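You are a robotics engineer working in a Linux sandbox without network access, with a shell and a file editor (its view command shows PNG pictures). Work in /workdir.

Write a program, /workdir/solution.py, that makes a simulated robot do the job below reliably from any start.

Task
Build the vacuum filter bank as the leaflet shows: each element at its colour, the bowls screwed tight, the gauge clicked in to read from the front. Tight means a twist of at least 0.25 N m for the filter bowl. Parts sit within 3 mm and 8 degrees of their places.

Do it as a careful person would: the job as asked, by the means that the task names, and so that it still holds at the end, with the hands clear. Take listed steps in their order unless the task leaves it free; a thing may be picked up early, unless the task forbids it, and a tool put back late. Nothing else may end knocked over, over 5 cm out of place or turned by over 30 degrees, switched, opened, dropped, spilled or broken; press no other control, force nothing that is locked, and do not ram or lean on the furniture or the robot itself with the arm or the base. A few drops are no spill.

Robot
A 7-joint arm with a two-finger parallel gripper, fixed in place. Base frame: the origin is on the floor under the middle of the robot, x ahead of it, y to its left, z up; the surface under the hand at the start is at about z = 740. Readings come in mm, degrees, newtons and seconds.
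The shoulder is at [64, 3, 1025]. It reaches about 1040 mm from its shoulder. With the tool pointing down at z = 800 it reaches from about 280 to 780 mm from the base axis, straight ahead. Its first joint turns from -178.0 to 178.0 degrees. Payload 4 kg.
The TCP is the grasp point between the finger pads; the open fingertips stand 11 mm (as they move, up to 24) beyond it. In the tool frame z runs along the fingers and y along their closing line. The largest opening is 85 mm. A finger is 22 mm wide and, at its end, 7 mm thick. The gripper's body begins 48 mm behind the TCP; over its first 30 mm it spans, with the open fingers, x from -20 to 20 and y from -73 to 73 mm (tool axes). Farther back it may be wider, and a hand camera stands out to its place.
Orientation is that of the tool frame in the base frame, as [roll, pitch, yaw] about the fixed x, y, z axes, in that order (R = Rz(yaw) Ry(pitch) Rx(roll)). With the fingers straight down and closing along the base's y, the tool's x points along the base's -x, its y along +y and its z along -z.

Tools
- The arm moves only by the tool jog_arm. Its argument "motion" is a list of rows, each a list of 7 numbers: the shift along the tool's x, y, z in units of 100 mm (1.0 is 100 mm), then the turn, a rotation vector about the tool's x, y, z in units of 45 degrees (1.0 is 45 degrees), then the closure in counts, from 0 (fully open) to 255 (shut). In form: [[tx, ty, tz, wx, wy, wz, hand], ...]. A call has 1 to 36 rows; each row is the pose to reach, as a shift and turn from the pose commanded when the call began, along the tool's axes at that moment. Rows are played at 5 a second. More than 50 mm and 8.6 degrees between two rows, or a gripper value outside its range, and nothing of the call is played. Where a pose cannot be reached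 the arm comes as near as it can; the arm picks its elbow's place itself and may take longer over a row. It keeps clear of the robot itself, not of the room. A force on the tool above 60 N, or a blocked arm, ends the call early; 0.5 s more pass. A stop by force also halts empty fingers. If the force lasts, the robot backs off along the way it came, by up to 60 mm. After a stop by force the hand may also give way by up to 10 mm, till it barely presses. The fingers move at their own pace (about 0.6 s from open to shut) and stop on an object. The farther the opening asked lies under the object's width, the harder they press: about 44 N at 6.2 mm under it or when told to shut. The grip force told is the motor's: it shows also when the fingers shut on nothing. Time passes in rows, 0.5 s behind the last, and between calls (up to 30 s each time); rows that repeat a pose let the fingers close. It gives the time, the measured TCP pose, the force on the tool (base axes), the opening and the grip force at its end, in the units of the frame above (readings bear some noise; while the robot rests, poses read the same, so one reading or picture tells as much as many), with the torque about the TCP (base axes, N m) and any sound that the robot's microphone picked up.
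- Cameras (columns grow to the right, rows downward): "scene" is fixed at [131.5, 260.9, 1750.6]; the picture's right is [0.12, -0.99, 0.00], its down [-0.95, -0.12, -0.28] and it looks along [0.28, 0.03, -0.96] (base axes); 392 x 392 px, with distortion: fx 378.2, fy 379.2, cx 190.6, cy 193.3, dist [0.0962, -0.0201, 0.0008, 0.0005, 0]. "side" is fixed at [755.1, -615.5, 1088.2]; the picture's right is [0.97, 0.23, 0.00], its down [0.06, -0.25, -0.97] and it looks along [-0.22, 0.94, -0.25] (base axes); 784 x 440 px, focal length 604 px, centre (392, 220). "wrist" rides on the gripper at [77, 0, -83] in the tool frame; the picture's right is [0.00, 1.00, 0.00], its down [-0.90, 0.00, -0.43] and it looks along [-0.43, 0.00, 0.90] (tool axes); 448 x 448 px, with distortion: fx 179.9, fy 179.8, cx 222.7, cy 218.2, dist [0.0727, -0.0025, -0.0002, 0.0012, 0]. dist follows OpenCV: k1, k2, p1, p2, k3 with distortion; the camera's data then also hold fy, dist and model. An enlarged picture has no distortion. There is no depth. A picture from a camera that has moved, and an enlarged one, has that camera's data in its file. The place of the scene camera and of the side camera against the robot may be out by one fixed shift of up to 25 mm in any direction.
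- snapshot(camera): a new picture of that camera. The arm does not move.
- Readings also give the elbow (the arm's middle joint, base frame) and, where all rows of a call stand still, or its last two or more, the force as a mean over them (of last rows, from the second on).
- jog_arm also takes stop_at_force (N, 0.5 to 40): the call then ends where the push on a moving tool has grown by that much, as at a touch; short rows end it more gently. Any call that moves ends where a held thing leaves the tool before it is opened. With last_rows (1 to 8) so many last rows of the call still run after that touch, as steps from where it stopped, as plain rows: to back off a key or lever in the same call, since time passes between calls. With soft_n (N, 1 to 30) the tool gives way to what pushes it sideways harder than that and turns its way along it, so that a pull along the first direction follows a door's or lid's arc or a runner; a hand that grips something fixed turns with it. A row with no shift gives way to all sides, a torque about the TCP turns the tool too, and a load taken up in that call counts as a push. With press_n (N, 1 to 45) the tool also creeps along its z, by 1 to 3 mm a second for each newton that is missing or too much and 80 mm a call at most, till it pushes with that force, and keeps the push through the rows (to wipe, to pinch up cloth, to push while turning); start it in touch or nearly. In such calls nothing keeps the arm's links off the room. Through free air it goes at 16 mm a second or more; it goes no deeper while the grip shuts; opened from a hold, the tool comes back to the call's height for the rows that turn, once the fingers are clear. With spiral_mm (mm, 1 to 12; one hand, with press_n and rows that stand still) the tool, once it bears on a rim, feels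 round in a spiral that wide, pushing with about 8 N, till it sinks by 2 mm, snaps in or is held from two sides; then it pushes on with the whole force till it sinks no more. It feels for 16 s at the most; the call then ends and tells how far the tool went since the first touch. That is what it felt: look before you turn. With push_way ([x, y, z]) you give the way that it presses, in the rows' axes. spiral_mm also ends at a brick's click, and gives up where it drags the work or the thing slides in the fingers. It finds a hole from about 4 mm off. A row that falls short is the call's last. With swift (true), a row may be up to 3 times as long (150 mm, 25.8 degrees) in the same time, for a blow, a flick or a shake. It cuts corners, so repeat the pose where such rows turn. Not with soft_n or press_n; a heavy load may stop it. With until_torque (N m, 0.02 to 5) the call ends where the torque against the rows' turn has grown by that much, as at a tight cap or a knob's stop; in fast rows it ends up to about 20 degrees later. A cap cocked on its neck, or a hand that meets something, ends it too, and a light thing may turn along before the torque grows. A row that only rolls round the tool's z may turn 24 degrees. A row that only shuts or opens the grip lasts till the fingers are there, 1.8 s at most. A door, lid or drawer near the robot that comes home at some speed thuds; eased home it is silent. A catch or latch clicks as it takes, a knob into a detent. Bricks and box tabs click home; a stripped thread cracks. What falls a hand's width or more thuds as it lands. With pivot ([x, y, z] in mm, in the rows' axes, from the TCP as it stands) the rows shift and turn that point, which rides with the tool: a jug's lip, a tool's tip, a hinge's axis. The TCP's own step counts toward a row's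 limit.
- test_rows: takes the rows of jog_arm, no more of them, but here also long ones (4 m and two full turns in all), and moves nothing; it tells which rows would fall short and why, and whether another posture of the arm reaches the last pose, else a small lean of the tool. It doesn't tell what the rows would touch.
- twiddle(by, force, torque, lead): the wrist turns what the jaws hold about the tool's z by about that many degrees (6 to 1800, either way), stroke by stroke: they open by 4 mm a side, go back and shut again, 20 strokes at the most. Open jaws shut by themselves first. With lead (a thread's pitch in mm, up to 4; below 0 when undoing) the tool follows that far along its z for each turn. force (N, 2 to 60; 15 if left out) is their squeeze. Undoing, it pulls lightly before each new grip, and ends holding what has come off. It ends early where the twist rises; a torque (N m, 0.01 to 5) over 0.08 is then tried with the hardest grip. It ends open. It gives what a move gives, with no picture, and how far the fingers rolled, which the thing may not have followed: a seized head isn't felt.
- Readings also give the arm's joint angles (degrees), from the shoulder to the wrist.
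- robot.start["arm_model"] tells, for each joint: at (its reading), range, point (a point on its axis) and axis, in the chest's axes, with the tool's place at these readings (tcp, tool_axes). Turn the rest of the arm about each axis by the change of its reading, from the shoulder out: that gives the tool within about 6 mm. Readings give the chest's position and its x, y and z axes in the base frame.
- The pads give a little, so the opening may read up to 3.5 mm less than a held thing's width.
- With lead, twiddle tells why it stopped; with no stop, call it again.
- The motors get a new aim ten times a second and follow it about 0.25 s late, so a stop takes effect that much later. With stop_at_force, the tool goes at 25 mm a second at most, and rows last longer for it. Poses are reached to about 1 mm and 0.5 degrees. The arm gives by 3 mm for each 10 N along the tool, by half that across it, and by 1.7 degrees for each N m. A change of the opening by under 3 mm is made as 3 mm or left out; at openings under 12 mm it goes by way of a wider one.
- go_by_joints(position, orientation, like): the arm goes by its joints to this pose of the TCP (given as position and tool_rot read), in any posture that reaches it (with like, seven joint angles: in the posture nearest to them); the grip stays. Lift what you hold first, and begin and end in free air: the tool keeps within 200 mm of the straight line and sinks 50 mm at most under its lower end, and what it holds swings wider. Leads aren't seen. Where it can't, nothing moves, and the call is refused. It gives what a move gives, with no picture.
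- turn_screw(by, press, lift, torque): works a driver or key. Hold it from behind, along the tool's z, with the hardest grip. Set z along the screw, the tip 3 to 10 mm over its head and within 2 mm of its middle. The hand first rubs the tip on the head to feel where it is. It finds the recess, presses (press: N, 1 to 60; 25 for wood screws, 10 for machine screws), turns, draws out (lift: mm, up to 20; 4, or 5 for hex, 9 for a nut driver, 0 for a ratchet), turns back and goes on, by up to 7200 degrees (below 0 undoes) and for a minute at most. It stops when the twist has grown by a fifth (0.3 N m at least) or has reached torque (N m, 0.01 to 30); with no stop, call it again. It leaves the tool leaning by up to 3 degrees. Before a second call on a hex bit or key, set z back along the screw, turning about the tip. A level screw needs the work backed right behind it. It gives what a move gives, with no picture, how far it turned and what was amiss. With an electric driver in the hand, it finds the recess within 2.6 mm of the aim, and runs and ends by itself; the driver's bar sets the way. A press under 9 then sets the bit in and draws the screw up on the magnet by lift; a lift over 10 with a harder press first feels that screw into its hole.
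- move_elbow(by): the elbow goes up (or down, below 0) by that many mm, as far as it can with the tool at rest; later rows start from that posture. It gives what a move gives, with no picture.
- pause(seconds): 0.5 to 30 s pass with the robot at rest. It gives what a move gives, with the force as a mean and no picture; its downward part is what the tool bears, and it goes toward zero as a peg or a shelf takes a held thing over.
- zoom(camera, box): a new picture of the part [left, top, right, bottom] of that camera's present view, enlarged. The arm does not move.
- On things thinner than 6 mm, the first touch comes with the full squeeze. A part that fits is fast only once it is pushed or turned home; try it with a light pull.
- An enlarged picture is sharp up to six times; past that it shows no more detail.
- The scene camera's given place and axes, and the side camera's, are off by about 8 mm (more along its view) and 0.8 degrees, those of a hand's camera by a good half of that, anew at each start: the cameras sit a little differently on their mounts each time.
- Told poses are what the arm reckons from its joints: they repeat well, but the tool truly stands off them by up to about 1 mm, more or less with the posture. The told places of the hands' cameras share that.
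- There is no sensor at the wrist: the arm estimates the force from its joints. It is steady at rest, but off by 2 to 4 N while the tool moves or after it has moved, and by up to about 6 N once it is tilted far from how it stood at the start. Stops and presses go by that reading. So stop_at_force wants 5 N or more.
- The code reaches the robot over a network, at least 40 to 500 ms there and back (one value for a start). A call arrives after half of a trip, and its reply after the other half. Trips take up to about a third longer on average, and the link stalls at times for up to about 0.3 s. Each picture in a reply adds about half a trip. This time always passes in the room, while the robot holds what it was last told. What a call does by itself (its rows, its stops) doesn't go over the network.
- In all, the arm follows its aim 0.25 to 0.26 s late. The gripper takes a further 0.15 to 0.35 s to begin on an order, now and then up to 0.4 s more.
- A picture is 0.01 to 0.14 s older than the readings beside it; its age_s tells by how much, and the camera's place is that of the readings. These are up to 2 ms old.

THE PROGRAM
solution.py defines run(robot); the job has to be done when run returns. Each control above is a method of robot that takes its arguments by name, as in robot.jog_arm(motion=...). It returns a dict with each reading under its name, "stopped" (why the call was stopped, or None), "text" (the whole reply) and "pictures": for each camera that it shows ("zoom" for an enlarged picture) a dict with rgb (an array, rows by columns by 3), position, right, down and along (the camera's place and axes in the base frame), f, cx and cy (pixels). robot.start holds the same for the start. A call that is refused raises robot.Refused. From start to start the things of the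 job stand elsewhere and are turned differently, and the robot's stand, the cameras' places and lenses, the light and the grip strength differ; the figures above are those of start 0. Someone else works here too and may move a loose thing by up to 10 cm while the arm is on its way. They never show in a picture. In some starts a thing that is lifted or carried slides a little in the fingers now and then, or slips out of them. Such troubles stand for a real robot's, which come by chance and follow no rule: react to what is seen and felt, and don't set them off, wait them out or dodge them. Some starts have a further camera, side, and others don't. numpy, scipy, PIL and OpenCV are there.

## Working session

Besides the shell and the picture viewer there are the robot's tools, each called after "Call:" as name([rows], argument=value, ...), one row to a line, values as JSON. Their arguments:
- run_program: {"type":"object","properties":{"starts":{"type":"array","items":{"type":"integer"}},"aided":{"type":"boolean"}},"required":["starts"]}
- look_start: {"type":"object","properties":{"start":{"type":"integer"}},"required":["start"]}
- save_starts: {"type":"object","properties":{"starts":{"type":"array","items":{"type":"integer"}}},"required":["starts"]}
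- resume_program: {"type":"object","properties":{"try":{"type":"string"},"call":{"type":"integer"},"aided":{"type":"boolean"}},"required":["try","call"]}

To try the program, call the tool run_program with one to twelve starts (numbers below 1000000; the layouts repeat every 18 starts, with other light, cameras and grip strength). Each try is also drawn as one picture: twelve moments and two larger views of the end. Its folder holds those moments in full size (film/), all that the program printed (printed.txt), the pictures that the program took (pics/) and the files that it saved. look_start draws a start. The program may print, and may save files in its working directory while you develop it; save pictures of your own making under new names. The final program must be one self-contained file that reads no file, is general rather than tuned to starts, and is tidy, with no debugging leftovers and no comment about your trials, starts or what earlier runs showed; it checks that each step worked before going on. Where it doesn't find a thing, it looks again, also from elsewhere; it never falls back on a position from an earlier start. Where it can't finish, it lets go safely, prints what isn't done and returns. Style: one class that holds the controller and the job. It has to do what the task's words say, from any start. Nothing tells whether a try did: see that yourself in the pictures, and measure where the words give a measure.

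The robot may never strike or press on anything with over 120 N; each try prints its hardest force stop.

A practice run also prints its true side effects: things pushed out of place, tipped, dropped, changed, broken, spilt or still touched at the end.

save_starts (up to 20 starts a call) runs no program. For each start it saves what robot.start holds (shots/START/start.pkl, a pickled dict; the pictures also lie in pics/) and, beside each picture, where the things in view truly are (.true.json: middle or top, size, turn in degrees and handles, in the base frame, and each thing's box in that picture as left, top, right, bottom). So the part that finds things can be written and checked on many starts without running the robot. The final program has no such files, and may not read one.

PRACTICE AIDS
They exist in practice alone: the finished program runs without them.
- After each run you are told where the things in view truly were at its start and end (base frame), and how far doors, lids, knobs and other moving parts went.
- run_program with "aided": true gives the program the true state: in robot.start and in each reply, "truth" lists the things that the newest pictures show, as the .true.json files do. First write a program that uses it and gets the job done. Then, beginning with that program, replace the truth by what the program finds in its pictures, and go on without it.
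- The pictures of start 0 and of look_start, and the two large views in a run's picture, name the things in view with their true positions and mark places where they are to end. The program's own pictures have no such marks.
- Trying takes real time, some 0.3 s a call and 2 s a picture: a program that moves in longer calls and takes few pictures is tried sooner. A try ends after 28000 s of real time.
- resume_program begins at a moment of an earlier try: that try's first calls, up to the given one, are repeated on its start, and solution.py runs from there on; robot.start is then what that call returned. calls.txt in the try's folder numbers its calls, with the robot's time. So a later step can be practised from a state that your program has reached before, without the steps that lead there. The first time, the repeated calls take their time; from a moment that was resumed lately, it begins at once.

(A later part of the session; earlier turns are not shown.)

```bash
cd /workdir; cat src/40_models.py src/45_parts.py src/50_find.py
```

```text
# ---------------------------------------------------------------- the things of the job
# Manifold, boards and leaflet: x to the right and y to the back as seen from the front, z up from the table.
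# Parts: z along the axis, from the end that goes down.

TABLE_Z = 740.0
BOARD_TOP = 8.0
STATIONS = (-102.0, -25.0, 52.0)
SOCKET_X = 114.9
BAR_TOP, BOSS_TOP, SPIGOT_TOP, SOCKET_TOP = 30.8, 45.0, 61.0, 43.6


def label_points(x):
    """Points of a station's label that its writing leaves free."""
    return np.array([(x + dx, y, 8.2) for dx in np.linspace(-25, 25, 7) for y in (-50.8, -37.4)])


MANIFOLD = make_shape(
    cylinders=[c for x in STATIONS for c in ((x, 0, 20.4, BAR_TOP, 42.6), (x, 0, 18.55, 42.6, BOSS_TOP),
                                             (x, 0, 4.76, BOSS_TOP, 59.7))] + [(SOCKET_X, 0, 9.6, BAR_TOP, SOCKET_TOP)],
    circles=[c for x in STATIONS for c in ((x, 0, 20.4, 42.6), (x, 0, 18.55, BOSS_TOP), (x, 0, 4.76, 59.7))]
    + [(SOCKET_X, 0, 9.6, SOCKET_TOP), (SOCKET_X, 0, 5.37, SOCKET_TOP)],
    boxes=[((-134.3, -31.2, 8), (132.5, 31.2, BAR_TOP)), ((-141.5, -56, 0), (137.5, 55.5, 7.5))],
    lines=[line for x in STATIONS for line in rectangle(x - 28, x + 28, -52.5, -35.7, 8.2)]
    + rectangle(-141.5, 137.5, -56, 55.5, 7.5))

BOARD = make_shape(boxes=[((-130, -120, 0), (130, 120, BOARD_TOP))],
                   lines=rectangle(-129.6, 129.6, -119.6, 119.6, 7.3) + rectangle(-55.1, 55.1, -117.3, -105, 8.1))
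BOARD_LABEL = ((-55, -117, 0), (55, -105, BOARD_TOP))
RING_STANDS = make_shape(
    cylinders=[c for x in (-85, 0, 85) for c in ((x, -66, 23, 8, 15), (x, -66, 18, 15, 21), (x, 8, 4.5, 8, 17.5))],
    circles=[(x, -66, 18.1, 21) for x in (-85, 0, 85)], boxes=[BOARD_LABEL])
GAUGE_BLOCK = make_shape(cylinders=[(0, -50, 17.5, 8, 22)], boxes=[BOARD_LABEL])

LEAFLET_LEAN = turn(x=62.0)
LEAFLET = make_shape(
    boxes=[((-210, 0, -6), (210, 300, -0.5)), ((-150, 40, -120), (150, 240, -6))],
    lines=rectangle(-210, 210, 0, 300, 0) + [((-202, y, 0), (202, y, 0)) for y in (136, 264)]
    + [((x, 8, 0), (x, 264, 0)) for x in (-101, 0, 101)])


def make_kind(name, shape, paint, rests, width, wall, bites, entry, seat, either_way=False):
    """A kind of part.

    paint: circles (radius, z) on the surface that bears its colour.  rests: the tilts that it can come to rest in.
    width, wall: its width between the jaws and the stretch of its axis that has this width.
    bites: where on its axis the pads take it and how far their tips pass that point, the best first.
    entry, seat: the heights of its foot, on the manifold, where it meets its mate and where it is home.
    either_way: its two ends are alike.
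    """
    skin = [circle_points(0, 0, r, z, 16) for _, _, r, bottom, top in (*shape.cylinders, *shape.glass)
            for z in np.linspace(bottom, top, 2 + int((top - bottom) / 10))]
    skin, height = np.concatenate(skin), shape.bounds[1, 2]
    return Record(name=name, shape=shape, paint=np.concatenate([circle_points(0, 0, r, z, 24) for r, z in paint]),
                  rests=rests, width=width, wall=wall, bites=bites, entry=entry, seat=seat, either_way=either_way,
                  height=height, middle=height / 2 * UP, skin=skin, balls=np.column_stack([skin, np.zeros(len(skin))]),
                  other_way=shift(z=height) @ turn(y=180), size=float(np.linalg.norm(np.ptp(shape.bounds, axis=0)[1:])))


def hollow(outer, inner, height):
    return make_shape(cylinders=[(0, 0, outer, 0, height)],
                      circles=[(0, 0, r, z) for r in (outer, inner) for z in (0, height)])


RING = make_kind(
    "seal ring", hollow(26.0, 20.8, 5.0), paint=[(23.4, 0), (23.4, 5)], rests=(0, 25, 50), either_way=True,
    width=52.0, wall=(0, 5), bites=[(2.5, 3.7), (2.5, 1.8)], entry=BOSS_TOP, seat=BAR_TOP)
TUBE = make_kind(
    "core tube", hollow(8.0, 5.2, 50.0), paint=[(6.5, 0), (6.5, 50)], rests=(0, 90), either_way=True,
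    width=16.0, wall=(0, 50), bites=[(37, 10), (34, 4), (32, 1), (32, -2), (20, 0)], entry=SPIGOT_TOP, seat=BOSS_TOP)
ELEMENT = make_kind(
    "filter element", hollow(16.45, 8.7, 42.0), paint=[(12.5, 0), (16.2, 21), (12.5, 42)], rests=(0, 18, 90), either_way=True,
    width=32.9, wall=(0, 42), bites=[(31, 10), (29, 4)], entry=BOSS_TOP + TUBE.height, seat=BOSS_TOP)
BOWL = make_kind(
    "filter bowl",
    make_shape(cylinders=[(0, 0, 25.8, 0, 12.1)], glass=[(0, 0, 24.5, 12.1, 60), (0, 0, 22, 60, 68.4)],
               dome=(15.5, 60, 9), circles=[(0, 0, r, z) for r in (25.8, 21.0) for z in (0, 12.1)]),
    paint=[(23.4, 0), (25.8, 6), (23.4, 12.1)], rests=(0, 91, 180),
    width=49.0, wall=(13, 60), bites=[(47, 9), (40, 8)], entry=BOSS_TOP + TUBE.height, seat=BAR_TOP + RING.height)
GAUGE = make_kind(
    "vacuum gauge",
    make_shape(cylinders=[(0, 0, 20, 17.5, 34), (0, 0, 18, 34, 35), (0, 0, 7, 11, 17.5), (0, 0, 4.9, 0, 11)],
               circles=[(0, 0, 18, 35), (0, 0, 20, 34), (0, 0, 20, 17.5), (0, 0, 4.9, 0)]),
    paint=[(5, 35), (12, 35)], rests=(0, 50, 90, 180),
    width=40.0, wall=(17.5, 34), bites=[(26, 10), (26, 5)], entry=SOCKET_TOP, seat=SOCKET_TOP - 11.0)
NEEDLE_AT_REST = 210.0


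def middle_of(kind, T):
    return apply(T, kind.middle)


def set_on_origin(kind, T):
    """The shift that brings a part's middle over the origin and its lowest point to height nil."""
    return shift(*-middle_of(kind, T)[:2], -apply(T, kind.skin)[:, 2].min())


# ---------------------------------------------------------------- finding things in pictures

def colour_at(view, points):
    return sample(view.rgb, project(view, points))


def label_colours(view, T):
    """The mean colour of each station's label, for a manifold at T."""
    return np.array([np.median(colour_at(view, apply(T, label_points(x))), axis=0) for x in STATIONS])


def level_places(view, step, mask=None, z=TABLE_Z):
    """Places on the table, step pixels apart, that the view shows (where a mask is set)."""
    pixels = np.stack(np.meshgrid(np.arange(0, view.size[0], step), np.arange(0, view.size[1], step)), -1)
    pixels = pixels.reshape(-1, 2)
    if mask is not None:
        pixels = pixels[sample(mask.astype(np.float32), pixels) > 0.5]
    places = on_level(view, pixels, z)
    places[:, 2] = TABLE_Z
    distance = np.hypot(places[:, 0], places[:, 1])
    return places[(distance > 240) & (distance < 1020) & (places[:, 0] > -0.35 * distance)]


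def find_level(shape, view, places, yaws, lean=np.eye(4), loose=0.01):
    """Poses of a large thing that stands level on the table, the best borne out first: (support, pose)."""
    scale = float(pixels_per_mm(view, places.mean(0))) if len(places) else 1.0
    attitudes, blockers, results = [turn(z=yaw) @ lean for yaw in yaws], [view.hand], []
    for _, T in search(shape, attitudes, places, view, direction_map(view, max(1.5, 3 * scale)), 8, 25.0):
        T = fit(shape, T, [view], (15, 15, loose, 0.01, 0.01, 5), (8, 6, 4, 3, 2), lambda _: blockers)
        results.append((edge_support(shape, T, view, blockers, tolerance=1.5), T))
    return sorted(results, key=lambda result: -result[0])


def find_manifold(view, least):
    """The manifold's pose in a wide view, with at least that support and a label at each station, or None."""
    step = max(3, int(6 * pixels_per_mm(view, on_level(view, view.size / 2, TABLE_Z))))
    for support, T in find_level(MANIFOLD, view, level_places(view, step), range(0, 360, 5), loose=15.0):
        labels = label_colours(view, T) + 3.0
        bare = colour_at(view, apply(T, [((a + b) / 2, -44, 8) for a, b in zip(STATIONS, STATIONS[1:])])).mean(0) + 3.0
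        contrasts = np.linalg.norm(np.log(labels / bare), axis=1)
        if support > least and contrasts.min() > 0.2 and np.ptp(tint(labels), axis=0).min() > 0.3:
            return T
    return None


def calibrate(views, poses, T, blockers):
    """Fit the hand camera's true seat and the manifold's pose T to views of it from several sides.

    poses: the manifold's pose as each view alone shows it.  Gives the seat, in the told camera's frame, and T.
    """
    spread, state = (8, 8, 12, 1, 1, 1, 20, 20, 2, 0.05, 0.05, 5), np.zeros(12)

    def unpack(v):
        return shift(*v[:3]) @ turn(*v[3:6]), shift(*v[6:9]) @ T @ turn(*v[9:])

    for reach in (1.5, 1.2, 1.0, 0.7):
        matches = [match_edges(MANIFOLD, at, view, blockers(view), reach) for view, at in zip(views, poses)]
        local = [apply(inverse(at), match.points) for match, at in zip(matches, poses)]

        def residuals(step):
            seat, placed = unpack(state + step)
            return np.concatenate([misfit(match, apply(placed, points), match.view.told @ seat)
                                   for match, points in zip(matches, local)])

        for width in (4.0, 1.0, 0.4):
            state = state + robust_step(residuals, np.concatenate([m.weights for m in matches]), spread, state, width)
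        seat, placed = unpack(state)
        poses = [placed] * len(views)
        for view in views:
            view.camera = view.told @ seat
    return seat, placed


def ground(points, fixtures):
    """The height of what lies under each point: the table or a fixed thing on it."""
    z = np.full(len(points), TABLE_Z)
    for shape, T in fixtures:
        local = apply(inverse(T), points)[:, :2]
        for low, high in shape.boxes:
            over = np.all((local > low[:2]) & (local < high[:2]), axis=1)
            z[over] = np.maximum(z[over], TABLE_Z + high[2])
    return z


def tint(colour):
    """A colour's red and blue against its green, whatever its brightness."""
    red, green, blue = np.moveaxis(np.asarray(colour) + 0.02, -1, 0)
    return np.stack([np.log(red / green), np.log(blue / green)], -1)


def part_colour(kind, T, view, blockers=()):
    """The colour that a part at T shows, or None where its coloured surface is out of sight."""
    points = apply(T, kind.paint[~hidden_by(kind.shape, kind.paint, apply(inverse(T), view.camera[:3, 3]))])
    points = points[unhidden(view, points, blockers)] if len(points) else points
    return np.median(colour_at(view, points), axis=0) if len(points) > 5 else None


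def station_for(colour, labels):
    """The number of the station whose label has this colour, or None."""
    white = labels[labels.min(1).argmax()]
    wanted = tint(labels / white)
    gaps = np.linalg.norm(tint(colour / white) - wanted, axis=1) / (0.2 + 0.45 * np.linalg.norm(wanted, axis=1))
    k = int(gaps.argmin())
    return k if gaps[k] < 1 and colour.max() > 0.35 * labels[k].max() else None


def right_colour(kind, colour, labels):
    """Whether a part of that kind can have the colour, in the light that the labels show."""
    if colour is None:
        return kind in (TUBE, GAUGE)
    if kind is ELEMENT:
        return station_for(colour, labels) is not None
    shade = colour / labels[labels.min(1).argmax()]
    if kind is RING:
        return tint(shade)[0] > 0.5
    plain = np.linalg.norm(tint(shade)) < 0.45
    return plain and (shade.mean() < 0.6 if kind is BOWL else shade.mean() > 0.5 if kind is GAUGE else True)


def find_parts(kind, view, fixtures, labels, near=None, within=None):
    """Poses in which a view may show a part of that kind, the best borne out first: (support, pose)."""
    scale = float(pixels_per_mm(view, on_level(view, view.size / 2, TABLE_Z)))
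    field, blockers, found = direction_map(view, max(1.0, 1.2 * scale)), [view.hand], []
    busy = cv2.blur(np.abs(field[1:-1, 1:-1]), (1 + int(1.3 * kind.width * scale),) * 2) > 0.06
    for tilt in kind.rests:
        rest, level = set_on_origin(kind, turn(y=tilt)) @ turn(y=tilt), tilt % 180 == 0
        step = max(2, round((1.8 if level and kind is TUBE else 2.8) * scale))
        places = level_places(view, step, busy, TABLE_Z + 4 + apply(rest, kind.middle)[2])
        if near is not None:
            places = places[np.linalg.norm(places[:, :2] - near[:2], axis=1) < within]
        places[:, 2] = ground(places, fixtures)
        count = 1 + int(35 * math.sin(math.radians(tilt))) // (2 if kind.either_way and tilt == 90 else 1)
        attitudes = [turn(z=yaw) @ rest for yaw in np.arange(count) / count * (180 if kind.either_way and tilt == 90 else 360)]
        for _, T in search(kind.shape, attitudes, places, view, field, 5, 0.6 * kind.width):
            lean = 0.01 if level else 4.0
            T = fit(kind.shape, T, [view], (4, 4, 2.0 * scale, lean, lean, 6), (3, 2, 1.5, 1), lambda _: blockers, kind.middle)
            if right_colour(kind, part_colour(kind, T, view, blockers), labels):
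                found.append((edge_support(kind.shape, T, view, blockers) * (1 - tilt / 900), T))
    return sorted(found, key=lambda result: -result[0])


def at_true_height(kind, T, views, blockers):
    """A pose seen in the first view, slid along its line of sight to where the views bear it out best."""
    sight = views[0].camera[:3, 3] - middle_of(kind, T)
    poses = [shift(*(rise * sight / sight[2])) @ T for rise in range(-12, 50, 2)]
    return max(poses, key=lambda P: sum(edge_support(kind.shape, P, view, blockers(view), 1.0) for view in views))


def settle(kind, T, views, blockers, reaches=(3, 2, 1.5, 1, 0.7, 0.6)):
    """A part's pose fitted to close views; one that is nearly upright is taken to be so."""
    T = fit(kind.shape, T, views, (5, 5, 8, 12, 12, 12), reaches, blockers, kind.middle)
    if kind.either_way and T[2, 2] < 0:
        T = T @ kind.other_way
    if angle_between(T[:3, 2], UP) < 3.5:
        T = shift(*middle_of(kind, T)) @ turn(z=heading(T[:3, 0])) @ shift(*-kind.middle)
        T = fit(kind.shape, T, views, (2, 2, 3, 0.001, 0.001, 0.001), (1, 0.7, 0.6), blockers, kind.middle)
    return T


def read_dial(T, view):
    """The gauge's pose with its -y toward the dial's foot, going by the red needle; None if that does not show."""
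    angles = np.radians(np.arange(0, 360, 1.0))[:, None]
    radii = np.linspace(5, 12, 15)
    points = apply(T, np.stack([radii * np.cos(angles), radii * np.sin(angles), 0 * angles * radii + GAUGE.height], -1))
    if angle_between(T[:3, 2], view.camera[:3, 3] - T[:3, 3]) > 65 or not unhidden(view, points[:, -1], [view.hand]).all():
        return None
    redness = tint(colour_at(view, points) + 10.0)[..., 0].mean(1)
    redness -= np.median(redness)
    if redness.max() < 0.15:
        return None
    weights = np.maximum(redness - 0.5 * redness.max(), 0.0)
    return T @ turn(z=math.degrees(np.angle(weights @ np.exp(1j * angles[:, 0]))) - NEEDLE_AT_REST)
```

```bash
cd /workdir; cat src/60_arm.py src/65_grip.py src/70_job.py
```

```text
# ---------------------------------------------------------------- the hand and the arm

POINT_DOWN = pose(np.diag([1.0, -1.0, -1.0]))
FULL_OPENING = 85.2


def counts_for(opening):
    return float(np.clip(round((FULL_OPENING - opening) / 0.3335), 0, 255))


def tip_reach(opening):
    """How far the fingertips stand beyond the TCP; they swing forward as they shut."""
    return 11.0 + math.sqrt(57.5 ** 2 - (37.0 - (85.4 - opening) / 2) ** 2) - 44.0


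def hand_boxes(opening):
    """The hand in the tool frame: (low corner, high corner, margin wanted round it)."""
    h, tip = opening / 2, tip_reach(opening)
    finger = [(11, h, h + 7, tip - 38, tip, 0.0), (8, h + 7, h + 13.5, tip - 38, tip - 5, 0.5),
              (14, h - 1, h + 31, tip - 58, tip - 38, 1.5), (19.5, max(h - 16, 0), max(h + 30, 52), -72, tip - 54, 3.0)]
    boxes = [((-x, min(s * y0, s * y1), z0), (x, max(s * y0, s * y1), z1), margin)
             for x, y0, y1, z0, z1, margin in finger for s in (-1, 1)]
    return boxes + [((-20, -70, -108), (20, 70, -62), 4.0), ((-54, -38, -140), (38, 38, -92), 5.0),
                    ((64, -15, -114), (100, 15, -80), 6.0), ((38, -49, -172), (78, 49, -138), 6.0)]


def hand_shape(opening):
    """What of the hand can stand in the hand camera's way."""
    return make_shape(boxes=[box[:2] for box in hand_boxes(opening)[:-2]])


def box_points(low, high, spacing):
    grid = np.stack(np.meshgrid(*(np.linspace(a, b, 1 + math.ceil((b - a) / spacing)) for a, b in zip(low, high))), -1)
    grid = grid.reshape(-1, 3)
    return grid[(np.isclose(grid, low) | np.isclose(grid, high)).any(1)]


@functools.lru_cache(maxsize=None)
def hand_balls(opening):
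    """The hand and the wrist as balls in the tool frame: rows of x, y, z, radius."""
    balls = [(0, 0, z, 52.0) for z in range(-170, -331, -40)]
    for low, high, margin in hand_boxes(opening):
        balls += [(*point, margin) for point in box_points(low, high, 4.5 + 3.0 * margin)]
    return np.array(balls, float)


def shape_distance(shape, points):
    """Distance of points (in the shape's frame) from the shape; below nil inside it."""
    distance = np.full(len(points), np.inf)
    for x, y, r, bottom, top in np.concatenate([shape.cylinders, shape.glass]):
        out = np.hypot(points[:, 0] - x, points[:, 1] - y) - r
        over = np.abs(points[:, 2] - (bottom + top) / 2) - (top - bottom) / 2
        distance = np.minimum(distance, np.hypot(np.maximum(out, 0), np.maximum(over, 0))
                              + np.minimum(np.maximum(out, over), 0))
    for low, high in shape.boxes:
        out = np.abs(points - (low + high) / 2) - (high - low) / 2
        distance = np.minimum(distance, np.linalg.norm(np.maximum(out, 0), axis=1) + np.minimum(out.max(1), 0))
    return distance


def clearance(balls, poses, things, enough=20.0):
    """The least gap, up to enough, between balls carried through poses and the things (shape, pose)."""
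    points = np.concatenate([apply(T, balls[:, :3]) for T in poses])
    radii = np.tile(balls[:, 3], len(poses))
    least = enough
    for shape, T in things:
        local = apply(inverse(T), points)
        near = np.all(np.abs(local - shape.bounds.mean(0)) - radii[:, None] < np.ptp(shape.bounds, axis=0) / 2 + least, 1)
        if near.any():
            least = min(least, float((shape_distance(shape, local[near]) - radii[near]).min()))
    return least


def arm_measures(start):
    """Shoulder place, link lengths and joint ranges from the robot's own arm model."""
    model, chest = start["arm_model"], np.array(start["chest position"], float)
    points = np.array(model["point"] + [model["tcp"]], float)
    upper, fore, hand = (np.linalg.norm(points[b] - points[a]) for a, b in ((1, 3), (3, 5), (5, 7)))
    return Record(shoulder=chest + (*points[0, :2], points[1, 2]), upper=upper, fore=fore, hand=hand,
                  ranges=np.array(model["range"], float))


def postures(arm, tools):
    """For tool poses: the easiest elbow-up joint angles, and their strain (infinite where out of reach)."""
    tools = np.asarray(tools).reshape(-1, 4, 4)
    wrist = tools[:, :3, 3] - arm.hand * tools[:, :3, 2] - arm.shoulder
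    span = np.linalg.norm(wrist, axis=1)
    bend = np.arccos(np.clip((span ** 2 - arm.upper ** 2 - arm.fore ** 2) / (2 * arm.upper * arm.fore), -1, 1))
    lift = np.arccos(wrist[:, 2] / span) - np.arctan2(arm.fore * np.sin(bend), arm.upper + arm.fore * np.cos(bend))
    swing = np.arctan2(wrist[:, 1], wrist[:, 0])
    upright = Rotation.from_euler("ZY", np.stack([swing, lift], 1))
    elbow = Rotation.from_rotvec(bend[:, None] * (0, 1, 0))
    best, least = np.zeros((len(tools), 7)), np.full(len(tools), np.inf)
    for swivel in (0, -15, 15, -30, 30):
        upper = Rotation.from_rotvec(unit(wrist) * math.radians(swivel)) * upright
        u = upper.as_matrix()
        w = (upper * elbow).inv().as_matrix() @ tools[:, :3, :3] * (-1, -1, 1)
        back = np.where(u[:, 0, 2] * np.cos(swing) + u[:, 1, 2] * np.sin(swing) < 0, -1.0, 1.0)
        q = np.degrees(np.stack([
            np.arctan2(back * u[:, 1, 2], back * u[:, 0, 2]), back * np.arccos(np.clip(u[:, 2, 2], -1, 1)),
            -np.arctan2(back * u[:, 2, 1], -back * u[:, 2, 0]), bend, -np.arctan2(w[:, 1, 2], w[:, 0, 2]),
            np.arccos(np.clip(w[:, 2, 2], -1, 1)), -np.arctan2(w[:, 2, 1], -w[:, 2, 0])], 1))
        room = np.minimum(q - arm.ranges[:, 0], arm.ranges[:, 1] - q) - (20, 10, 20, 6, 40, 6, 20)
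        room = np.column_stack([room, q[:, 5] - 12, q[:, 3] - 17])
        strain = ((np.maximum(1 - room / 25, 0) ** 2).sum(1) * 1.5 + (q[:, 6] / 130) ** 2 + (q[:, 4] / 120) ** 2
                  + (swivel / 25) ** 2)
        strain = np.where(room.min(1) < 0, np.inf, strain)
        better = strain < least
        best[better], least[better] = q[better], strain[better]
    return best, least


def stance(arm, T):
    """A tool pose as bearing and distance from the shoulder, height, lean (two angles) and spin."""
    offset = T[:3, 3] - arm.shoulder
    local = turn(z=-heading(offset)) @ pose(T[:3, :3]) @ POINT_DOWN
    lean = unit(np.cross(UP, local[:3, 2])) * angle_between(UP, local[:3, 2])
    spin = heading((turn(*-lean) @ local)[:3, 0])
    return np.array([heading(offset), np.hypot(*offset[:2]), T[2, 3], lean[0], lean[1], spin])


def stance_pose(arm, bearing, distance, height, lean_x=0.0, lean_y=0.0, spin=0.0):
    return (shift(*arm.shoulder[:2]) @ turn(z=bearing) @ shift(distance, 0, height)
            @ turn(lean_x, lean_y) @ turn(z=spin) @ POINT_DOWN)


def within_reach(arm, T):
    """The pose drawn in toward the robot as far as the arm's length demands."""
    wrist = T[:3, 3] - arm.hand * T[:3, 2] - arm.shoulder
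    allowed = math.sqrt(max((arm.upper + arm.fore - 6.0) ** 2 - wrist[2] ** 2, 0.0))
    return shift(*-unit(wrist[:2]) * max(np.hypot(*wrist[:2]) - allowed, 0.0)) @ T


def between(A, B, f):
    """The pose a fraction f of the way from A to B."""
    move, rotation = twist_of(inverse(A) @ B)
    return A @ shift(*(f * move)) @ turn(*(f * rotation))


def pace(way, step):
    """Poses along a way, one for each row, at most step mm apart, starting and ending gently."""
    legs = [twist_of(inverse(A) @ B) for A, B in zip(way, way[1:])]
    marks = np.cumsum([0.0] + [max(np.linalg.norm(move) / step, np.linalg.norm(rotation) / 7.5, 1e-6)
                               for move, rotation in legs])
    speeds = np.ones(max(1, math.ceil(marks[-1])))
    if marks[-1] > 2:
        speeds = np.concatenate([[0.35, 0.7], speeds[2:], [0.7, 0.35]])
    rows = np.interp(np.cumsum(speeds) / speeds.sum() * marks[-1], marks, np.arange(len(way)))
    return [between(way[k], way[k + 1], at - k) for at in rows for k in [min(int(at), len(way) - 2)]]


# ---------------------------------------------------------------- ways to hold a part

PAD_HALF_WIDTH, PAD_LENGTH = 11.0, 36.0
JAW_PLAY, SQUEEZE, APPROACH = 11.0, 7.5, 85.0
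STEEPEST = 77.0


def grips_for(kind):
    """Ways to take an upright part across its axis: (tool pose in the part's frame, lean from the axis, cost)."""
    low, high = kind.wall
    axis, tips, grips = np.linspace(low, high, 50)[:, None] * UP, tip_reach(kind.width), []
    for lean, (rank, (at, depth)) in itertools.product(range(-150, 151, 15), enumerate(kind.bites)):
        grip = shift(z=at) @ turn(y=lean) @ POINT_DOWN @ shift(z=depth - tips)
        x, _, z = apply(inverse(grip), axis).T
        on_pad = (np.abs(x) < PAD_HALF_WIDTH) & (z < tips) & (z > tips - PAD_LENGTH)
        if on_pad.mean() >= min(10.0 / (high - low), 0.75):
            grips.append((grip, abs(lean), 0.5 * rank))
    return grips


def slant(tool):
    """How far the fingers point off straight down."""
    return angle_between(tool[:3, 2], -UP)


def presenting(kind, in_hand, lying=False):
    """The tool pose that stands a held part on the origin, or lays it there."""
    axis = (POINT_DOWN @ in_hand)[:3, 2]
    goal = unit(axis * (1, 1, 0)) if lying else UP
    tool = turn(*unit(np.cross(axis, goal)) * angle_between(axis, goal)) @ POINT_DOWN
    return set_on_origin(kind, tool @ in_hand) @ tool


def facing_hand(kind, in_hand):
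    """A held part's pose, named so that a part with like ends has its top toward the hand."""
    return in_hand @ kind.other_way if kind.either_way and in_hand[2, 2] > 0 else in_hand


# ---------------------------------------------------------------- the job

TABLE = make_shape(boxes=[((-1500, -1500, -60), (1500, 1500, 0))])
COLUMN = make_shape(cylinders=[(0, 0, 150, -1100, -200), (0, 0, 80, -200, 150)])
CARRY_Z = TABLE_Z + 125.0
SAFE_Z = TABLE_Z + 380.0
SQUINT = -6.0
SURVEY_SPOTS = ([(-330, 10), (330, 10), (0, -10)], [(-480, -40), (-380, 240), (-60, 130)],
                [(380, 240), (560, 0)], [(-280, -170), (280, -170)], [(-700, 100), (-560, 400), (640, 300)])


class FilterBankBuilder:
    """Drives the arm and builds the filter bank.  A step that fails raises RuntimeError and is tried anew."""

    def __init__(self, robot):
        self.robot = robot
        self.arm = arm_measures(robot.start)
        self.note(robot.start)
        self.aim = self.tool
        self.opening = FULL_OPENING
        self.lens = robot.start["pictures"]["wrist"]
        self.told_mount = inverse(self.tool) @ told_camera(self.lens)
        self.camera_seat = np.eye(4)
        self.manifold = self.labels = None
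        self.surroundings = [(TABLE, shift(z=TABLE_Z)), (COLUMN, shift(*self.arm.shoulder))]
        self.boards, self.fittings, self.leaflet = [], [], []
        self.parts = []
        self.held = self.retreat = None
        self.thorough = False

    # ------------------------------------------------------------ moving

    def note(self, reply):
        """Take in the readings of a reply; gives why its call was stopped, or None."""
        self.reply = reply
        self.tool = pose(Rotation.from_euler("xyz", reply["tool_rot"], degrees=True).as_matrix(), reply["position"])
        self.width = reply["gripper_width"]
        return reply["stopped"]

    def play(self, poses, **options):
        """Take the tool through poses, a row for each; gives why it stopped short, or None."""
        while poses:
            twists = [twist_of(inverse(self.aim) @ T) for T in poses[:36]]
            rows = [[*(move / 100), *(rotation / 45), counts_for(self.opening)] for move, rotation
                    in itertools.takewhile(lambda twist: np.linalg.norm(twist[1]) < 165, twists)]
            stop = self.note(self.robot.jog_arm(motion=np.array(rows).tolist(), **options))
            self.aim, poses = poses[len(rows) - 1], poses[len(rows):]
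            if not stop and "out of reach" in self.reply["text"]:
                stop = "out of reach"
            if stop:
                self.aim = self.tool
                return stop
        return None

    def move(self, *way, step=30.0):
        """A free move along a way that ends at rest."""
        stop = self.play(pace([self.aim, *way], step) + [way[-1]] * 2)
        if stop:
            raise RuntimeError(f"a move ended early ({stop})")

    def feel(self, target, force=8.0, step=4.0):
        """Move slowly toward a pose; tells whether something was touched on the way."""
        return bool(self.play(pace([self.aim, target], step) + [target], stop_at_force=force))

    def set_jaws(self, opening):
        self.opening = min(opening, FULL_OPENING)
        return self.play([self.aim] * 2)

    def things(self, but=None):
        """All that the hand has to keep off, as shapes and poses."""
        return self.surroundings + self.leaflet + self.fixtures() + self.standing(but)

    def standing(self, but=None):
        return [(part.kind.shape, part.pose) for part in self.parts if part is not but and part is not self.held]

    def fixtures(self):
        return self.boards + self.fittings + ([] if self.manifold is None else [(MANIFOLD, self.manifold)])

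    def bulk(self):
        """The hand and what it holds, as balls in the tool frame."""
        balls = hand_balls(round(self.width))
        if self.held:
            points = apply(self.held.in_hand, self.held.kind.skin)
            balls = np.concatenate([balls, np.column_stack([points, np.zeros(len(points))])])
        return balls

    def easiest(self, poses, costs, room):
        """The number of the best pose, by its cost, the arm's strain and room(number) in mm; None if none will do."""
        costs = np.asarray(costs) + postures(self.arm, poses)[1]
        best, least = None, np.inf
        for k in np.argsort(costs):
            if costs[k] >= least:
                break
            gap = room(k)
            total = costs[k] + 4.0 * max(0.0, 1.0 - gap / 8.0) ** 2
            if gap > 0 and total < least:
                best, least = k, total
        return best

    def route(self, target):
        """A clear way to a pose: up to the carrying height, round the robot's axis and down."""
        balls, start, end = self.bulk(), stance(self.arm, self.aim), stance(self.arm, target)
        count = 2 + int(np.abs((end - start) / (3, 30, 30, 8, 8, 8)).max())

        def raised(T, floor):
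            return shift(z=max(0.0, floor - (apply(T, balls[:, :3])[:, 2] - balls[:, 3]).min())) @ T

        for floor, inward in ((CARRY_Z, 0), (CARRY_Z, 80), (CARRY_Z, 160), (CARRY_Z + 70, 80), (CARRY_Z + 160, 0)):
            way = []
            for f in np.linspace(0, 1, count + inward // 20):
                at = start + f * (end - start)
                at[1] = max(at[1] - inward * math.sin(math.pi * f) ** 0.5, min(at[1], 380.0))
                way.append(within_reach(self.arm, raised(stance_pose(self.arm, *at), floor)))
            ends = min(clearance(balls, [T], self.things()) for T in (way[0], way[-1]))
            if clearance(balls, way, self.things()) >= np.clip(ends - 1.0, 2.0, 15.0):
                return way + [target]
        raise RuntimeError("no clear way")

    def travel(self, target):
        self.move(*self.route(target), step=30.0 if self.held else 42.0)

    def unfold(self):
        """Rise, and bring the arm into its easiest posture with the hand camera on the far side."""
        self.move(shift(z=max(SAFE_Z - self.tool[2, 3], 1.0)) @ self.aim)
        bearing = float(np.clip(stance(self.arm, self.tool)[0], -30, 30))
        target = stance_pose(self.arm, bearing, 400.0, SAFE_Z)
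        self.note(self.robot.go_by_joints(position=target[:3, 3].tolist(), orientation=[180.0, 0.0, bearing],
                                          like=postures(self.arm, target)[0][0].tolist()))
        self.aim = self.tool

    # ------------------------------------------------------------ looking

    def view_of(self, picture):
        view = make_view(picture, told_camera(picture) @ self.camera_seat)
        view.told = told_camera(picture)
        view.tool = view.told @ inverse(self.told_mount)
        view.hand = (hand_shape(self.width), view.tool)
        return view

    def snapshot(self):
        return self.view_of(self.robot.snapshot(camera="wrist")["pictures"]["wrist"])

    def zoom(self, point, size):
        """An enlarged view of the hand camera, size mm wide at the point."""
        x, y, depth = apply(inverse(self.tool @ self.told_mount @ self.camera_seat), point)
        flat, limit = np.array([x, y]) / depth, min(np.shape(self.lens["rgb"])[:2])
        middle = (self.lens["cx"], self.lens["cy"]) + self.lens["f"] * flat * (1 + self.lens["dist"][0] * flat @ flat)
        side = int(np.clip(self.lens["f"] * size / depth, limit / 6, limit))
        left, top = (int(v) for v in np.clip(middle - side / 2, 0, limit - side))
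        return self.view_of(self.robot.zoom(camera="wrist", box=[left, top, left + side, top + side])["pictures"]["zoom"])

    def look(self, point, size, distance, lean=(0.0, 0.0), spin=0.0):
        """Bring the camera over a point, as near to the given lean and spin as is easy, and take a view."""
        camera = turn(y=SQUINT) @ shift(0, 0, -distance) @ turn(y=-SQUINT) @ shift(*-(self.told_mount @ self.camera_seat)[:3, 3])
        frame = shift(*point) @ turn(z=heading(point - self.arm.shoulder))
        changes = np.array(list(itertools.product((0, -15, 15), (0, -12, -24, -36, 12), (0, -30, 30, -60, 60, -90, 90))))
        options = [frame @ turn(*(lean + change[:2])) @ turn(z=spin + change[2]) @ POINT_DOWN @ camera
                   for change in changes]
        k = self.easiest(options, np.abs(changes) @ (1 / 8, 1 / 8, 1 / 25),
                         lambda k: clearance(self.bulk(), [options[k]], self.things(), 30.0) - 18.0)
        if k is None:
            raise RuntimeError("no place to look from")
        self.travel(options[k])
        return self.zoom(point, size)
```

```bash
cd /workdir; cat src/75_scene.py src/80_handle.py src/85_fit.py
```

```text
    # ------------------------------------------------------------ the fixed things

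    def locate_manifold(self):
        """Look round from high up till the manifold is found."""
        first = stance(self.arm, self.tool)[0]
        for bearing, distance in [(first, 400.0), *itertools.product((-30, 10, 50, -70, 90), (420.0, 540.0))]:
            self.move(stance_pose(self.arm, bearing, distance, SAFE_Z), step=42.0)
            guess = find_manifold(self.snapshot(), 0.45)
            if guess is not None:
                bearing, distance = stance(self.arm, guess)[:2]
                self.move(stance_pose(self.arm, bearing, np.clip(distance - 60.0, 330.0, 520.0), SAFE_Z), step=42.0)
                self.manifold = find_manifold(self.zoom(guess[:3, 3], 440.0), 0.55)
                if self.manifold is not None:
                    return
        raise RuntimeError("the manifold is not to be seen")

    def calibrate_camera(self):
        """View the manifold from all round, to learn how the hand camera truly sits and what the labels' colours are."""
        views, poses = [], []
        for lean, spin in (((0, 0), 0), ((0, -32), 0), ((0, -10), 90), ((30, 0), 80), ((-30, 0), -80), ((0, -10), -90)):
            view = self.look(apply(self.manifold, (0, 0, BAR_TOP)), 290.0, 240.0, lean, spin)
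            T = fit(MANIFOLD, self.manifold, [view], (10, 10, 12, 1, 1, 2), (8, 6, 4, 3, 2, 1.5, 1), lambda v: [v.hand])
            if edge_support(MANIFOLD, T, view, [view.hand]) < 0.5:
                T = find_manifold(view, 0.55)
            if T is not None:
                views.append(view)
                poses.append(T)
        if len(views) < 4:
            raise RuntimeError("the manifold is not seen well enough")
        level = shift(*self.manifold[:2, 3], TABLE_Z) @ turn(z=heading(self.manifold[:3, 0]))
        self.camera_seat, self.manifold = calibrate(views, poses, level, lambda v: [v.hand])
        self.labels = np.median([label_colours(view, self.manifold) for view in views], axis=0)

    def locate_leaflet(self):
        """Find the leaflet, which stands tall enough to be in the hand's way."""
        for x in (0, -250, 250):
            view = self.look(apply(self.manifold, (x, 240, 60)), 620.0, 470.0, (0, -28))
            yaws = heading(self.manifold[:3, 0]) + np.arange(-45, 46, 3)
            found = find_level(LEAFLET, view, level_places(view, 5), yaws, LEAFLET_LEAN)
            if found and found[0][0] > 0.4:
                self.leaflet = [(LEAFLET, found[0][1])]
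                return

    def note_board(self, view):
        """Add a parts board that the view shows, if it is a new one."""
        view = blanked(view, self.leaflet + [(MANIFOLD, self.manifold)])
        yaws = heading(self.manifold[:3, 0]) + np.arange(-45, 46, 3)
        for support, T in find_level(BOARD, view, level_places(view, 6), yaws)[:1]:
            if support > 0.5 and all(np.linalg.norm(T[:3, 3] - known[:3, 3]) > 200 for _, known in self.boards):
                has_stands = edge_support(RING_STANDS, T, view, [view.hand], 1.5) > 0.45
                self.boards.append((BOARD, T))
                self.fittings.append((RING_STANDS if has_stands else GAUGE_BLOCK, T))

    # ------------------------------------------------------------ the parts

    def lacking(self, kind):
        return (1 if kind is GAUGE else len(STATIONS)) - sum(part.kind is kind for part in self.parts)

    def in_the_way(self, kind, but=None):
        """The known things that a loose part of that kind cannot reach into."""
        fittings = [(shape, T) for shape, T in self.fittings if not (kind is GAUGE and shape is GAUGE_BLOCK)]
        return fittings + [(MANIFOLD, self.manifold)] + self.standing(but)

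    def without_known(self, view, kind):
        """The view with what is known already blanked out; a ring may lie right on a fixed thing."""
        known = self.standing() if kind is RING or self.thorough else self.in_the_way(kind)
        return blanked(view, self.leaflet + known)

    def blockers(self, but=None):
        """A function that gives, for a view, all that may hide a part in it."""
        return lambda view: [view.hand, (MANIFOLD, self.manifold)] + self.fittings + self.standing(but)

    def survey(self, kinds, first=None):
        """Look over the table, near the point first to begin with, till no part of these kinds is lacking."""
        rounds = [apply(self.manifold, [(x, y, 0) for x, y in spots]) for spots in SURVEY_SPOTS]
        for spots in ([] if first is None else [[first]]) + rounds:
            if not any(self.lacking(kind) for kind in kinds):
                return
            views = []
            for spot in spots:
                try:
                    views.append(self.look(spot, 440.0, 380.0, (0, -8)))
                except RuntimeError as trouble:
                    print(f"skipped a look: {trouble}")
                    continue
                if len(self.boards) < 2:
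                    self.note_board(views[-1])
            for kind in kinds:
                self.collect(kind, views)

    def collect(self, kind, views):
        """Examine the likeliest sightings of a kind in wide views, till none of it is lacking."""
        if not self.lacking(kind):
            return
        sightings = [sighting for view in views for sighting in
                     find_parts(kind, self.without_known(view, kind), self.fixtures(), self.labels)]
        tried = []
        for support, T in sorted(sightings, key=lambda sighting: -sighting[0]):
            middle = middle_of(kind, T)
            taken = tried + [middle_of(part.kind, part.pose) for part in self.parts if not part.placed]
            if support < 0.42 or not self.lacking(kind) or len(tried) > 6:
                break
            if all(np.linalg.norm((middle - other)[:2]) > 0.4 * kind.width + 8 for other in taken):
                tried.append(middle)
                self.examine(kind, middle)

    def examine(self, kind, middle):
        """Look closely from two sides; a part of that kind that is there joins the known ones.  Gives it, or None."""
        size, blockers = kind.size + 65.0, self.blockers()
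        first = self.look(middle, size, 215.0, (22, -12))
        alike = [(kind.shape, part.pose) for part in self.parts if part.kind is kind]
        sightings = find_parts(kind, blanked(first, self.leaflet + alike), self.fixtures(), self.labels, middle, 30.0)[:5]
        if not sightings or sightings[0][0] < 0.35:
            return None
        views = [first, self.look(middle_of(kind, sightings[0][1]), size, 215.0, (-22, -12))]
        poses = [settle(kind, at_true_height(kind, T, views, blockers), views, blockers) for _, T in sightings]
        supports = [np.mean([edge_support(kind.shape, T, view, blockers(view), 0.5) for view in views])
                    * (clearance(kind.balls, [T], self.surroundings + self.boards + self.in_the_way(kind)) > -3.0)
                    for T in poses]
        T = poses[int(np.argmax(supports))]
        colours = [part_colour(kind, T, view, blockers(view)) for view in views]
        if max(supports) < 0.45 or not all(right_colour(kind, colour, self.labels) for colour in colours):
            return None
        part = Record(kind=kind, pose=T, views=views, placed=False, station=None, dial_read=False)
        if kind is ELEMENT:
            part.station = station_for(np.mean(colours, axis=0), self.labels)
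            if part.station is None or any(other.kind is kind and other.station == part.station for other in self.parts):
                return None
        if kind is GAUGE:
            readings = [reading for reading in (read_dial(T, view) for view in views) if reading is not None]
            if readings:
                part.pose, part.dial_read = readings[0], True
            elif T[2, 2] > 0.9:
                return None
        self.parts.append(part)
        return part

    # ------------------------------------------------------------ taking and setting down

    def room(self, poses, openings, part):
        """The gap round the hand in these poses; fixed things, whose places are sure, may come nearer."""
        balls = np.concatenate([hand_balls(round(opening)) for opening in openings])
        fixed = clearance(balls, poses, self.surroundings + self.fixtures(), 4.0) - 0.3
        return min(clearance(balls, poses, self.leaflet + self.standing(part), 10.0) - 1.5, 3.0 * fixed)

    def plan_grip(self, part, seat):
        """The best tool pose in a part's frame: along its axis if it can go to its seat so, else one to set it up by."""
        kind = part.kind
        ends = [np.eye(4), kind.other_way] if kind.either_way else [np.eye(4)]
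        spins = [turn(z=heading(part.pose[2, :3]) + spin) for spin in range(0, 360, 15)]
        grips, costs = [], []
        for spin, end, (grip, lean, cost) in itertools.product(spins, ends, grips_for(kind)):
            grip = spin @ end @ grip
            tool = part.pose @ grip
            if slant(tool) > STEEPEST or abs(tool[2, 1]) > (0.8 if lean == 0 else 0.2):
                continue
            if lean == 0 and kind is GAUGE and not (part.dial_read and self.seating(part, inverse(grip), seat)):
                cost += 12.0
            elif lean:
                cost += 12.0 + (lean / 50) ** 2 if lean < STEEPEST else 24.0 + ((lean - 90) / 50) ** 2
            grips.append(grip)
            costs.append(cost + (slant(tool) / 40) ** 2)
        tools = [part.pose @ grip for grip in grips]
        opening = kind.width + JAW_PLAY

        def room(k):
            way = [tools[k] @ shift(z=-back) for back in (0, 15, 30, 50, APPROACH)] + [shift(z=40) @ tools[k]]
            gap = min(self.room(way, [opening], part), self.room(way[:1], [kind.width], part))
            if gap <= 0 or clearance(hand_balls(round(opening)), way[:1], [(kind.shape, part.pose)]) < 1.0:
                return 0.0
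            in_hand = facing_hand(kind, inverse(grips[k]))
            return gap if costs[k] < 12.0 or self.staging(part, in_hand) is not None else 0.0

        costs = np.array(costs) + 0.3 * postures(self.arm, [tool @ shift(z=-APPROACH) for tool in tools])[1]
        k = self.easiest(tools, costs, room)
        if k is None:
            raise RuntimeError(f"no way to take the {kind.name}")
        return grips[k]

    def pick(self, part, seat):
        """Take a part and lift it clear."""
        kind, grip = part.kind, self.plan_grip(part, seat)
        self.opening = kind.width + JAW_PLAY
        self.travel(part.pose @ grip @ shift(z=-APPROACH))
        self.confirm(part, self.zoom(middle_of(kind, part.pose), kind.size + 65.0))
        grasp = part.pose @ grip
        self.move(grasp @ shift(z=8.0 - APPROACH))
        self.retreat = self.aim
        if self.feel(grasp):
            self.parts.remove(part)
            raise RuntimeError(f"the hand met something on its way to the {kind.name}")
        self.set_jaws(kind.width - SQUEEZE)
        if abs(self.width - kind.width + 1.0) > 4.0:
            self.parts.remove(part)
            raise RuntimeError(f"the jaws did not shut on the {kind.name}")
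        part.in_hand = facing_hand(kind, inverse(self.tool) @ part.pose)
        part.in_hand[1, 3] -= middle_of(kind, part.in_hand)[1]
        self.held, self.retreat = part, None
        if self.feel(shift(z=25.0) @ self.aim, force=15.0):
            raise RuntimeError(f"the {kind.name} did not come up")

    def confirm(self, part, view):
        """Refine a part's pose by one more view; if it is no longer there, forget it."""
        kind, blockers = part.kind, self.blockers(but=part)
        T = settle(kind, part.pose, part.views + [view], blockers, (1.5, 1, 0.7, 0.6))
        if edge_support(kind.shape, T, view, blockers(view), 0.5) < 0.4:
            self.parts.remove(part)
            raise RuntimeError(f"the {kind.name} is not where it was")
        spin = heading((inverse(T) @ part.pose)[:3, 0])
        part.pose = T @ turn(z=spin)

    def check_hold(self, view):
        """Measure how the held part sits in the jaws, between which it may have slid or swung."""
        part, kind = self.held, self.held.kind
        if self.width < kind.width - 5.0:
            raise RuntimeError(f"the {kind.name} has left the hand")
        view = Record(**{**vars(view), "camera": inverse(view.tool) @ view.camera})
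        fingers, pads = [(view.hand[0], np.eye(4))], np.array([0.0, 0.0, tip_reach(kind.width) - 8.0])
        results = []
        for slide, swing in itertools.product((0, 3, 7, 12), (0, -9, 9, -22, 22)):
            down = view.tool[:3, :3].T @ -UP * (slide, 0, slide)
            T = shift(*(pads + down)) @ turn(y=swing) @ shift(*-pads) @ part.in_hand
            T = fit(kind.shape, T, [view], (3, 0.25, 3, 0.3, 5, 0.3), (2.5, 1.5, 1, 0.7, 0.5), lambda _: fingers,
                    apply(inverse(T), pads))
            results.append((edge_support(kind.shape, T, view, fingers, 0.35) - (0.04 if slide or swing else 0.0), T))
        support, T = max(results, key=lambda result: result[0])
        if support < 0.35:
            raise RuntimeError(f"the {kind.name} is not seen in the hand")
        part.in_hand = T
        return support

    def seating(self, part, in_hand, seat):
        """The best tool pose, in a list, that brings a held part to a seat on the manifold; empty if there is none."""
        kind, home = part.kind, self.manifold @ seat
        if kind is GAUGE:
            tools = [home @ inverse(in_hand)]
        else:
            tools = [home @ turn(z=spin) @ inverse(in_hand) for spin in range(0, 360, 15)]
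        aside = [np.linalg.norm((apply(tool, self.told_mount[:3, 3]) - apply(self.manifold, (0, -60, 0)))[:2]) / 60
                 for tool in tools]
        k = self.easiest(tools, aside, lambda k: self.room(
            [shift(z=up) @ tools[k] for up in (3, 20, 45)], [kind.width + JAW_PLAY], part))
        return [] if k is None else [tools[k]]

    def free_spots(self, part, radius):
        """Level spots on the table or a board, between the fixed things, with nothing else within radius."""
        corners = np.concatenate([apply(T, [(x, y, 0) for x in shape.bounds[:, 0] for y in shape.bounds[:, 1]])
                                  for shape, T in self.fixtures()] + [[T[:3, 3]] for _, T in self.leaflet])
        known = cv2.convexHull(corners[:, :2].astype(np.float32))
        grid = apply(self.manifold, list(itertools.product(range(-440, 441, 40), range(-140, 181, 40), [0])))
        spots = []
        for spot in grid:
            heights = ground(circle_points(*spot[:2], radius, 0, 12), self.fixtures())
            ball = np.array([[*spot[:2], heights[0] + 15.0, radius]])
            if (np.ptp(heights) < 0.5 and heights[0] < TABLE_Z + 10 and cv2.pointPolygonTest(known, spot[:2], True) > radius
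                    and clearance(ball, [np.eye(4)], self.leaflet + self.fittings + self.standing(part)
                                  + [(MANIFOLD, self.manifold)]) > 12.0):
                spots.append((*spot[:2], heights[0]))
        return np.reshape(spots, (-1, 3))

    def staging(self, part, in_hand):
        """The best tool pose that sets a held part down within easy reach, upright if it can be; or None."""
        kind = part.kind
        lying = angle_between(in_hand[:3, 2], -UP) > STEEPEST + 6
        base = presenting(kind, in_hand, lying)
        spots = self.free_spots(part, max(kind.width, kind.height * lying) / 2 + 16.0)
        ease = (np.linalg.norm((spots - self.arm.shoulder)[:, :2], axis=1) - 500.0) ** 2 / 120 ** 2
        ease += np.linalg.norm((spots - part.pose[:3, 3])[:, :2], axis=1) / 200
        choices = list(itertools.product(np.argsort(ease)[:25], range(0, 360, 20)))
        tools = [shift(*spots[k]) @ turn(z=spin) @ base for k, spin in choices]
        if not tools:
            return None

        def room(k):
            way = [shift(z=up) @ tools[k] for up in (0, 30, 60)] + [tools[k] @ shift(z=-back) for back in (25, 50)]
            return self.room(way, [kind.width + JAW_PLAY], part)

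        k = self.easiest(tools, [ease[k] for k, _ in choices], room)
        return None if k is None else tools[k]

    def set_down(self):
        """Set the held part on a free spot, and find it there."""
        part, kind = self.held, self.held.kind
        tool = self.staging(part, part.in_hand)
        if tool is None:
            raise RuntimeError(f"no place to set the {kind.name} down")
        self.travel(shift(z=25.0) @ tool)
        planned = tool @ part.in_hand
        self.check_hold(self.zoom(apply(self.tool, middle_of(kind, part.in_hand)), kind.size + 50.0))
        tool = planned @ turn(z=heading((inverse(planned) @ tool @ part.in_hand)[:3, 0])) @ inverse(part.in_hand)
        self.move(shift(z=12.0) @ tool)
        self.feel(shift(z=-3.0) @ tool, force=6.0, step=1.5)
        self.let_go()
        self.parts.remove(part)
        return self.examine(kind, middle_of(kind, planned))

    def let_go(self):
        """Open the jaws and draw the fingers back."""
        part, self.held = self.held, None
        part.pose = self.tool @ part.in_hand
        self.set_jaws(part.kind.width + JAW_PLAY)
        self.move(self.aim @ shift(z=-50.0), step=12.0)

    # ------------------------------------------------------------ fitting parts

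    def track_manifold(self, view):
        """Refine the manifold's pose by a close view; the parts on it go along."""
        blockers = [view.hand] + self.standing() + ([(self.held.kind.shape, view.tool @ self.held.in_hand)] if self.held else [])
        T = fit(MANIFOLD, self.manifold, [view], (2, 2, 1.5, 0.01, 0.01, 0.5), (3, 2, 1.5, 1, 0.7, 0.6), lambda _: blockers)
        match = match_edges(MANIFOLD, T, view, blockers, 0.6)
        support = 0.0 if match is None else float(np.mean(match.weights))
        if support < 0.35:
            raise RuntimeError("the manifold is not where it was")
        for part in self.parts:
            if part.placed:
                part.pose = T @ inverse(self.manifold) @ part.pose
        self.manifold = T
        return support

    def line_up(self, seat):
        """Bring the held part over its seat, by sight; gives the tool pose that has it home."""
        part, kind = self.held, self.held.kind
        lift = shift(z=kind.entry - kind.seat + 10.0)
        tool = self.seating(part, part.in_hand, seat)[0]
        self.travel(shift(z=12.0) @ lift @ tool)
        for _ in range(4):
            view = self.zoom(apply(self.tool, middle_of(kind, part.in_hand)), 190.0)
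            self.check_hold(view)
            self.track_manifold(view)
            home = self.manifold @ seat
            if kind is not GAUGE:
                home = home @ turn(z=heading((inverse(home) @ tool @ part.in_hand)[:3, 0]))
            tool = home @ inverse(part.in_hand)
            off, swing = twist_of(inverse(lift @ home) @ view.tool @ part.in_hand)
            if np.hypot(*off[:2]) < 1.5 and np.linalg.norm(swing) < 2.0 and off[2] < 5.0:
                return tool
            self.move(lift @ tool)
        raise RuntimeError(f"the {kind.name} does not keep its place in the hand")
```

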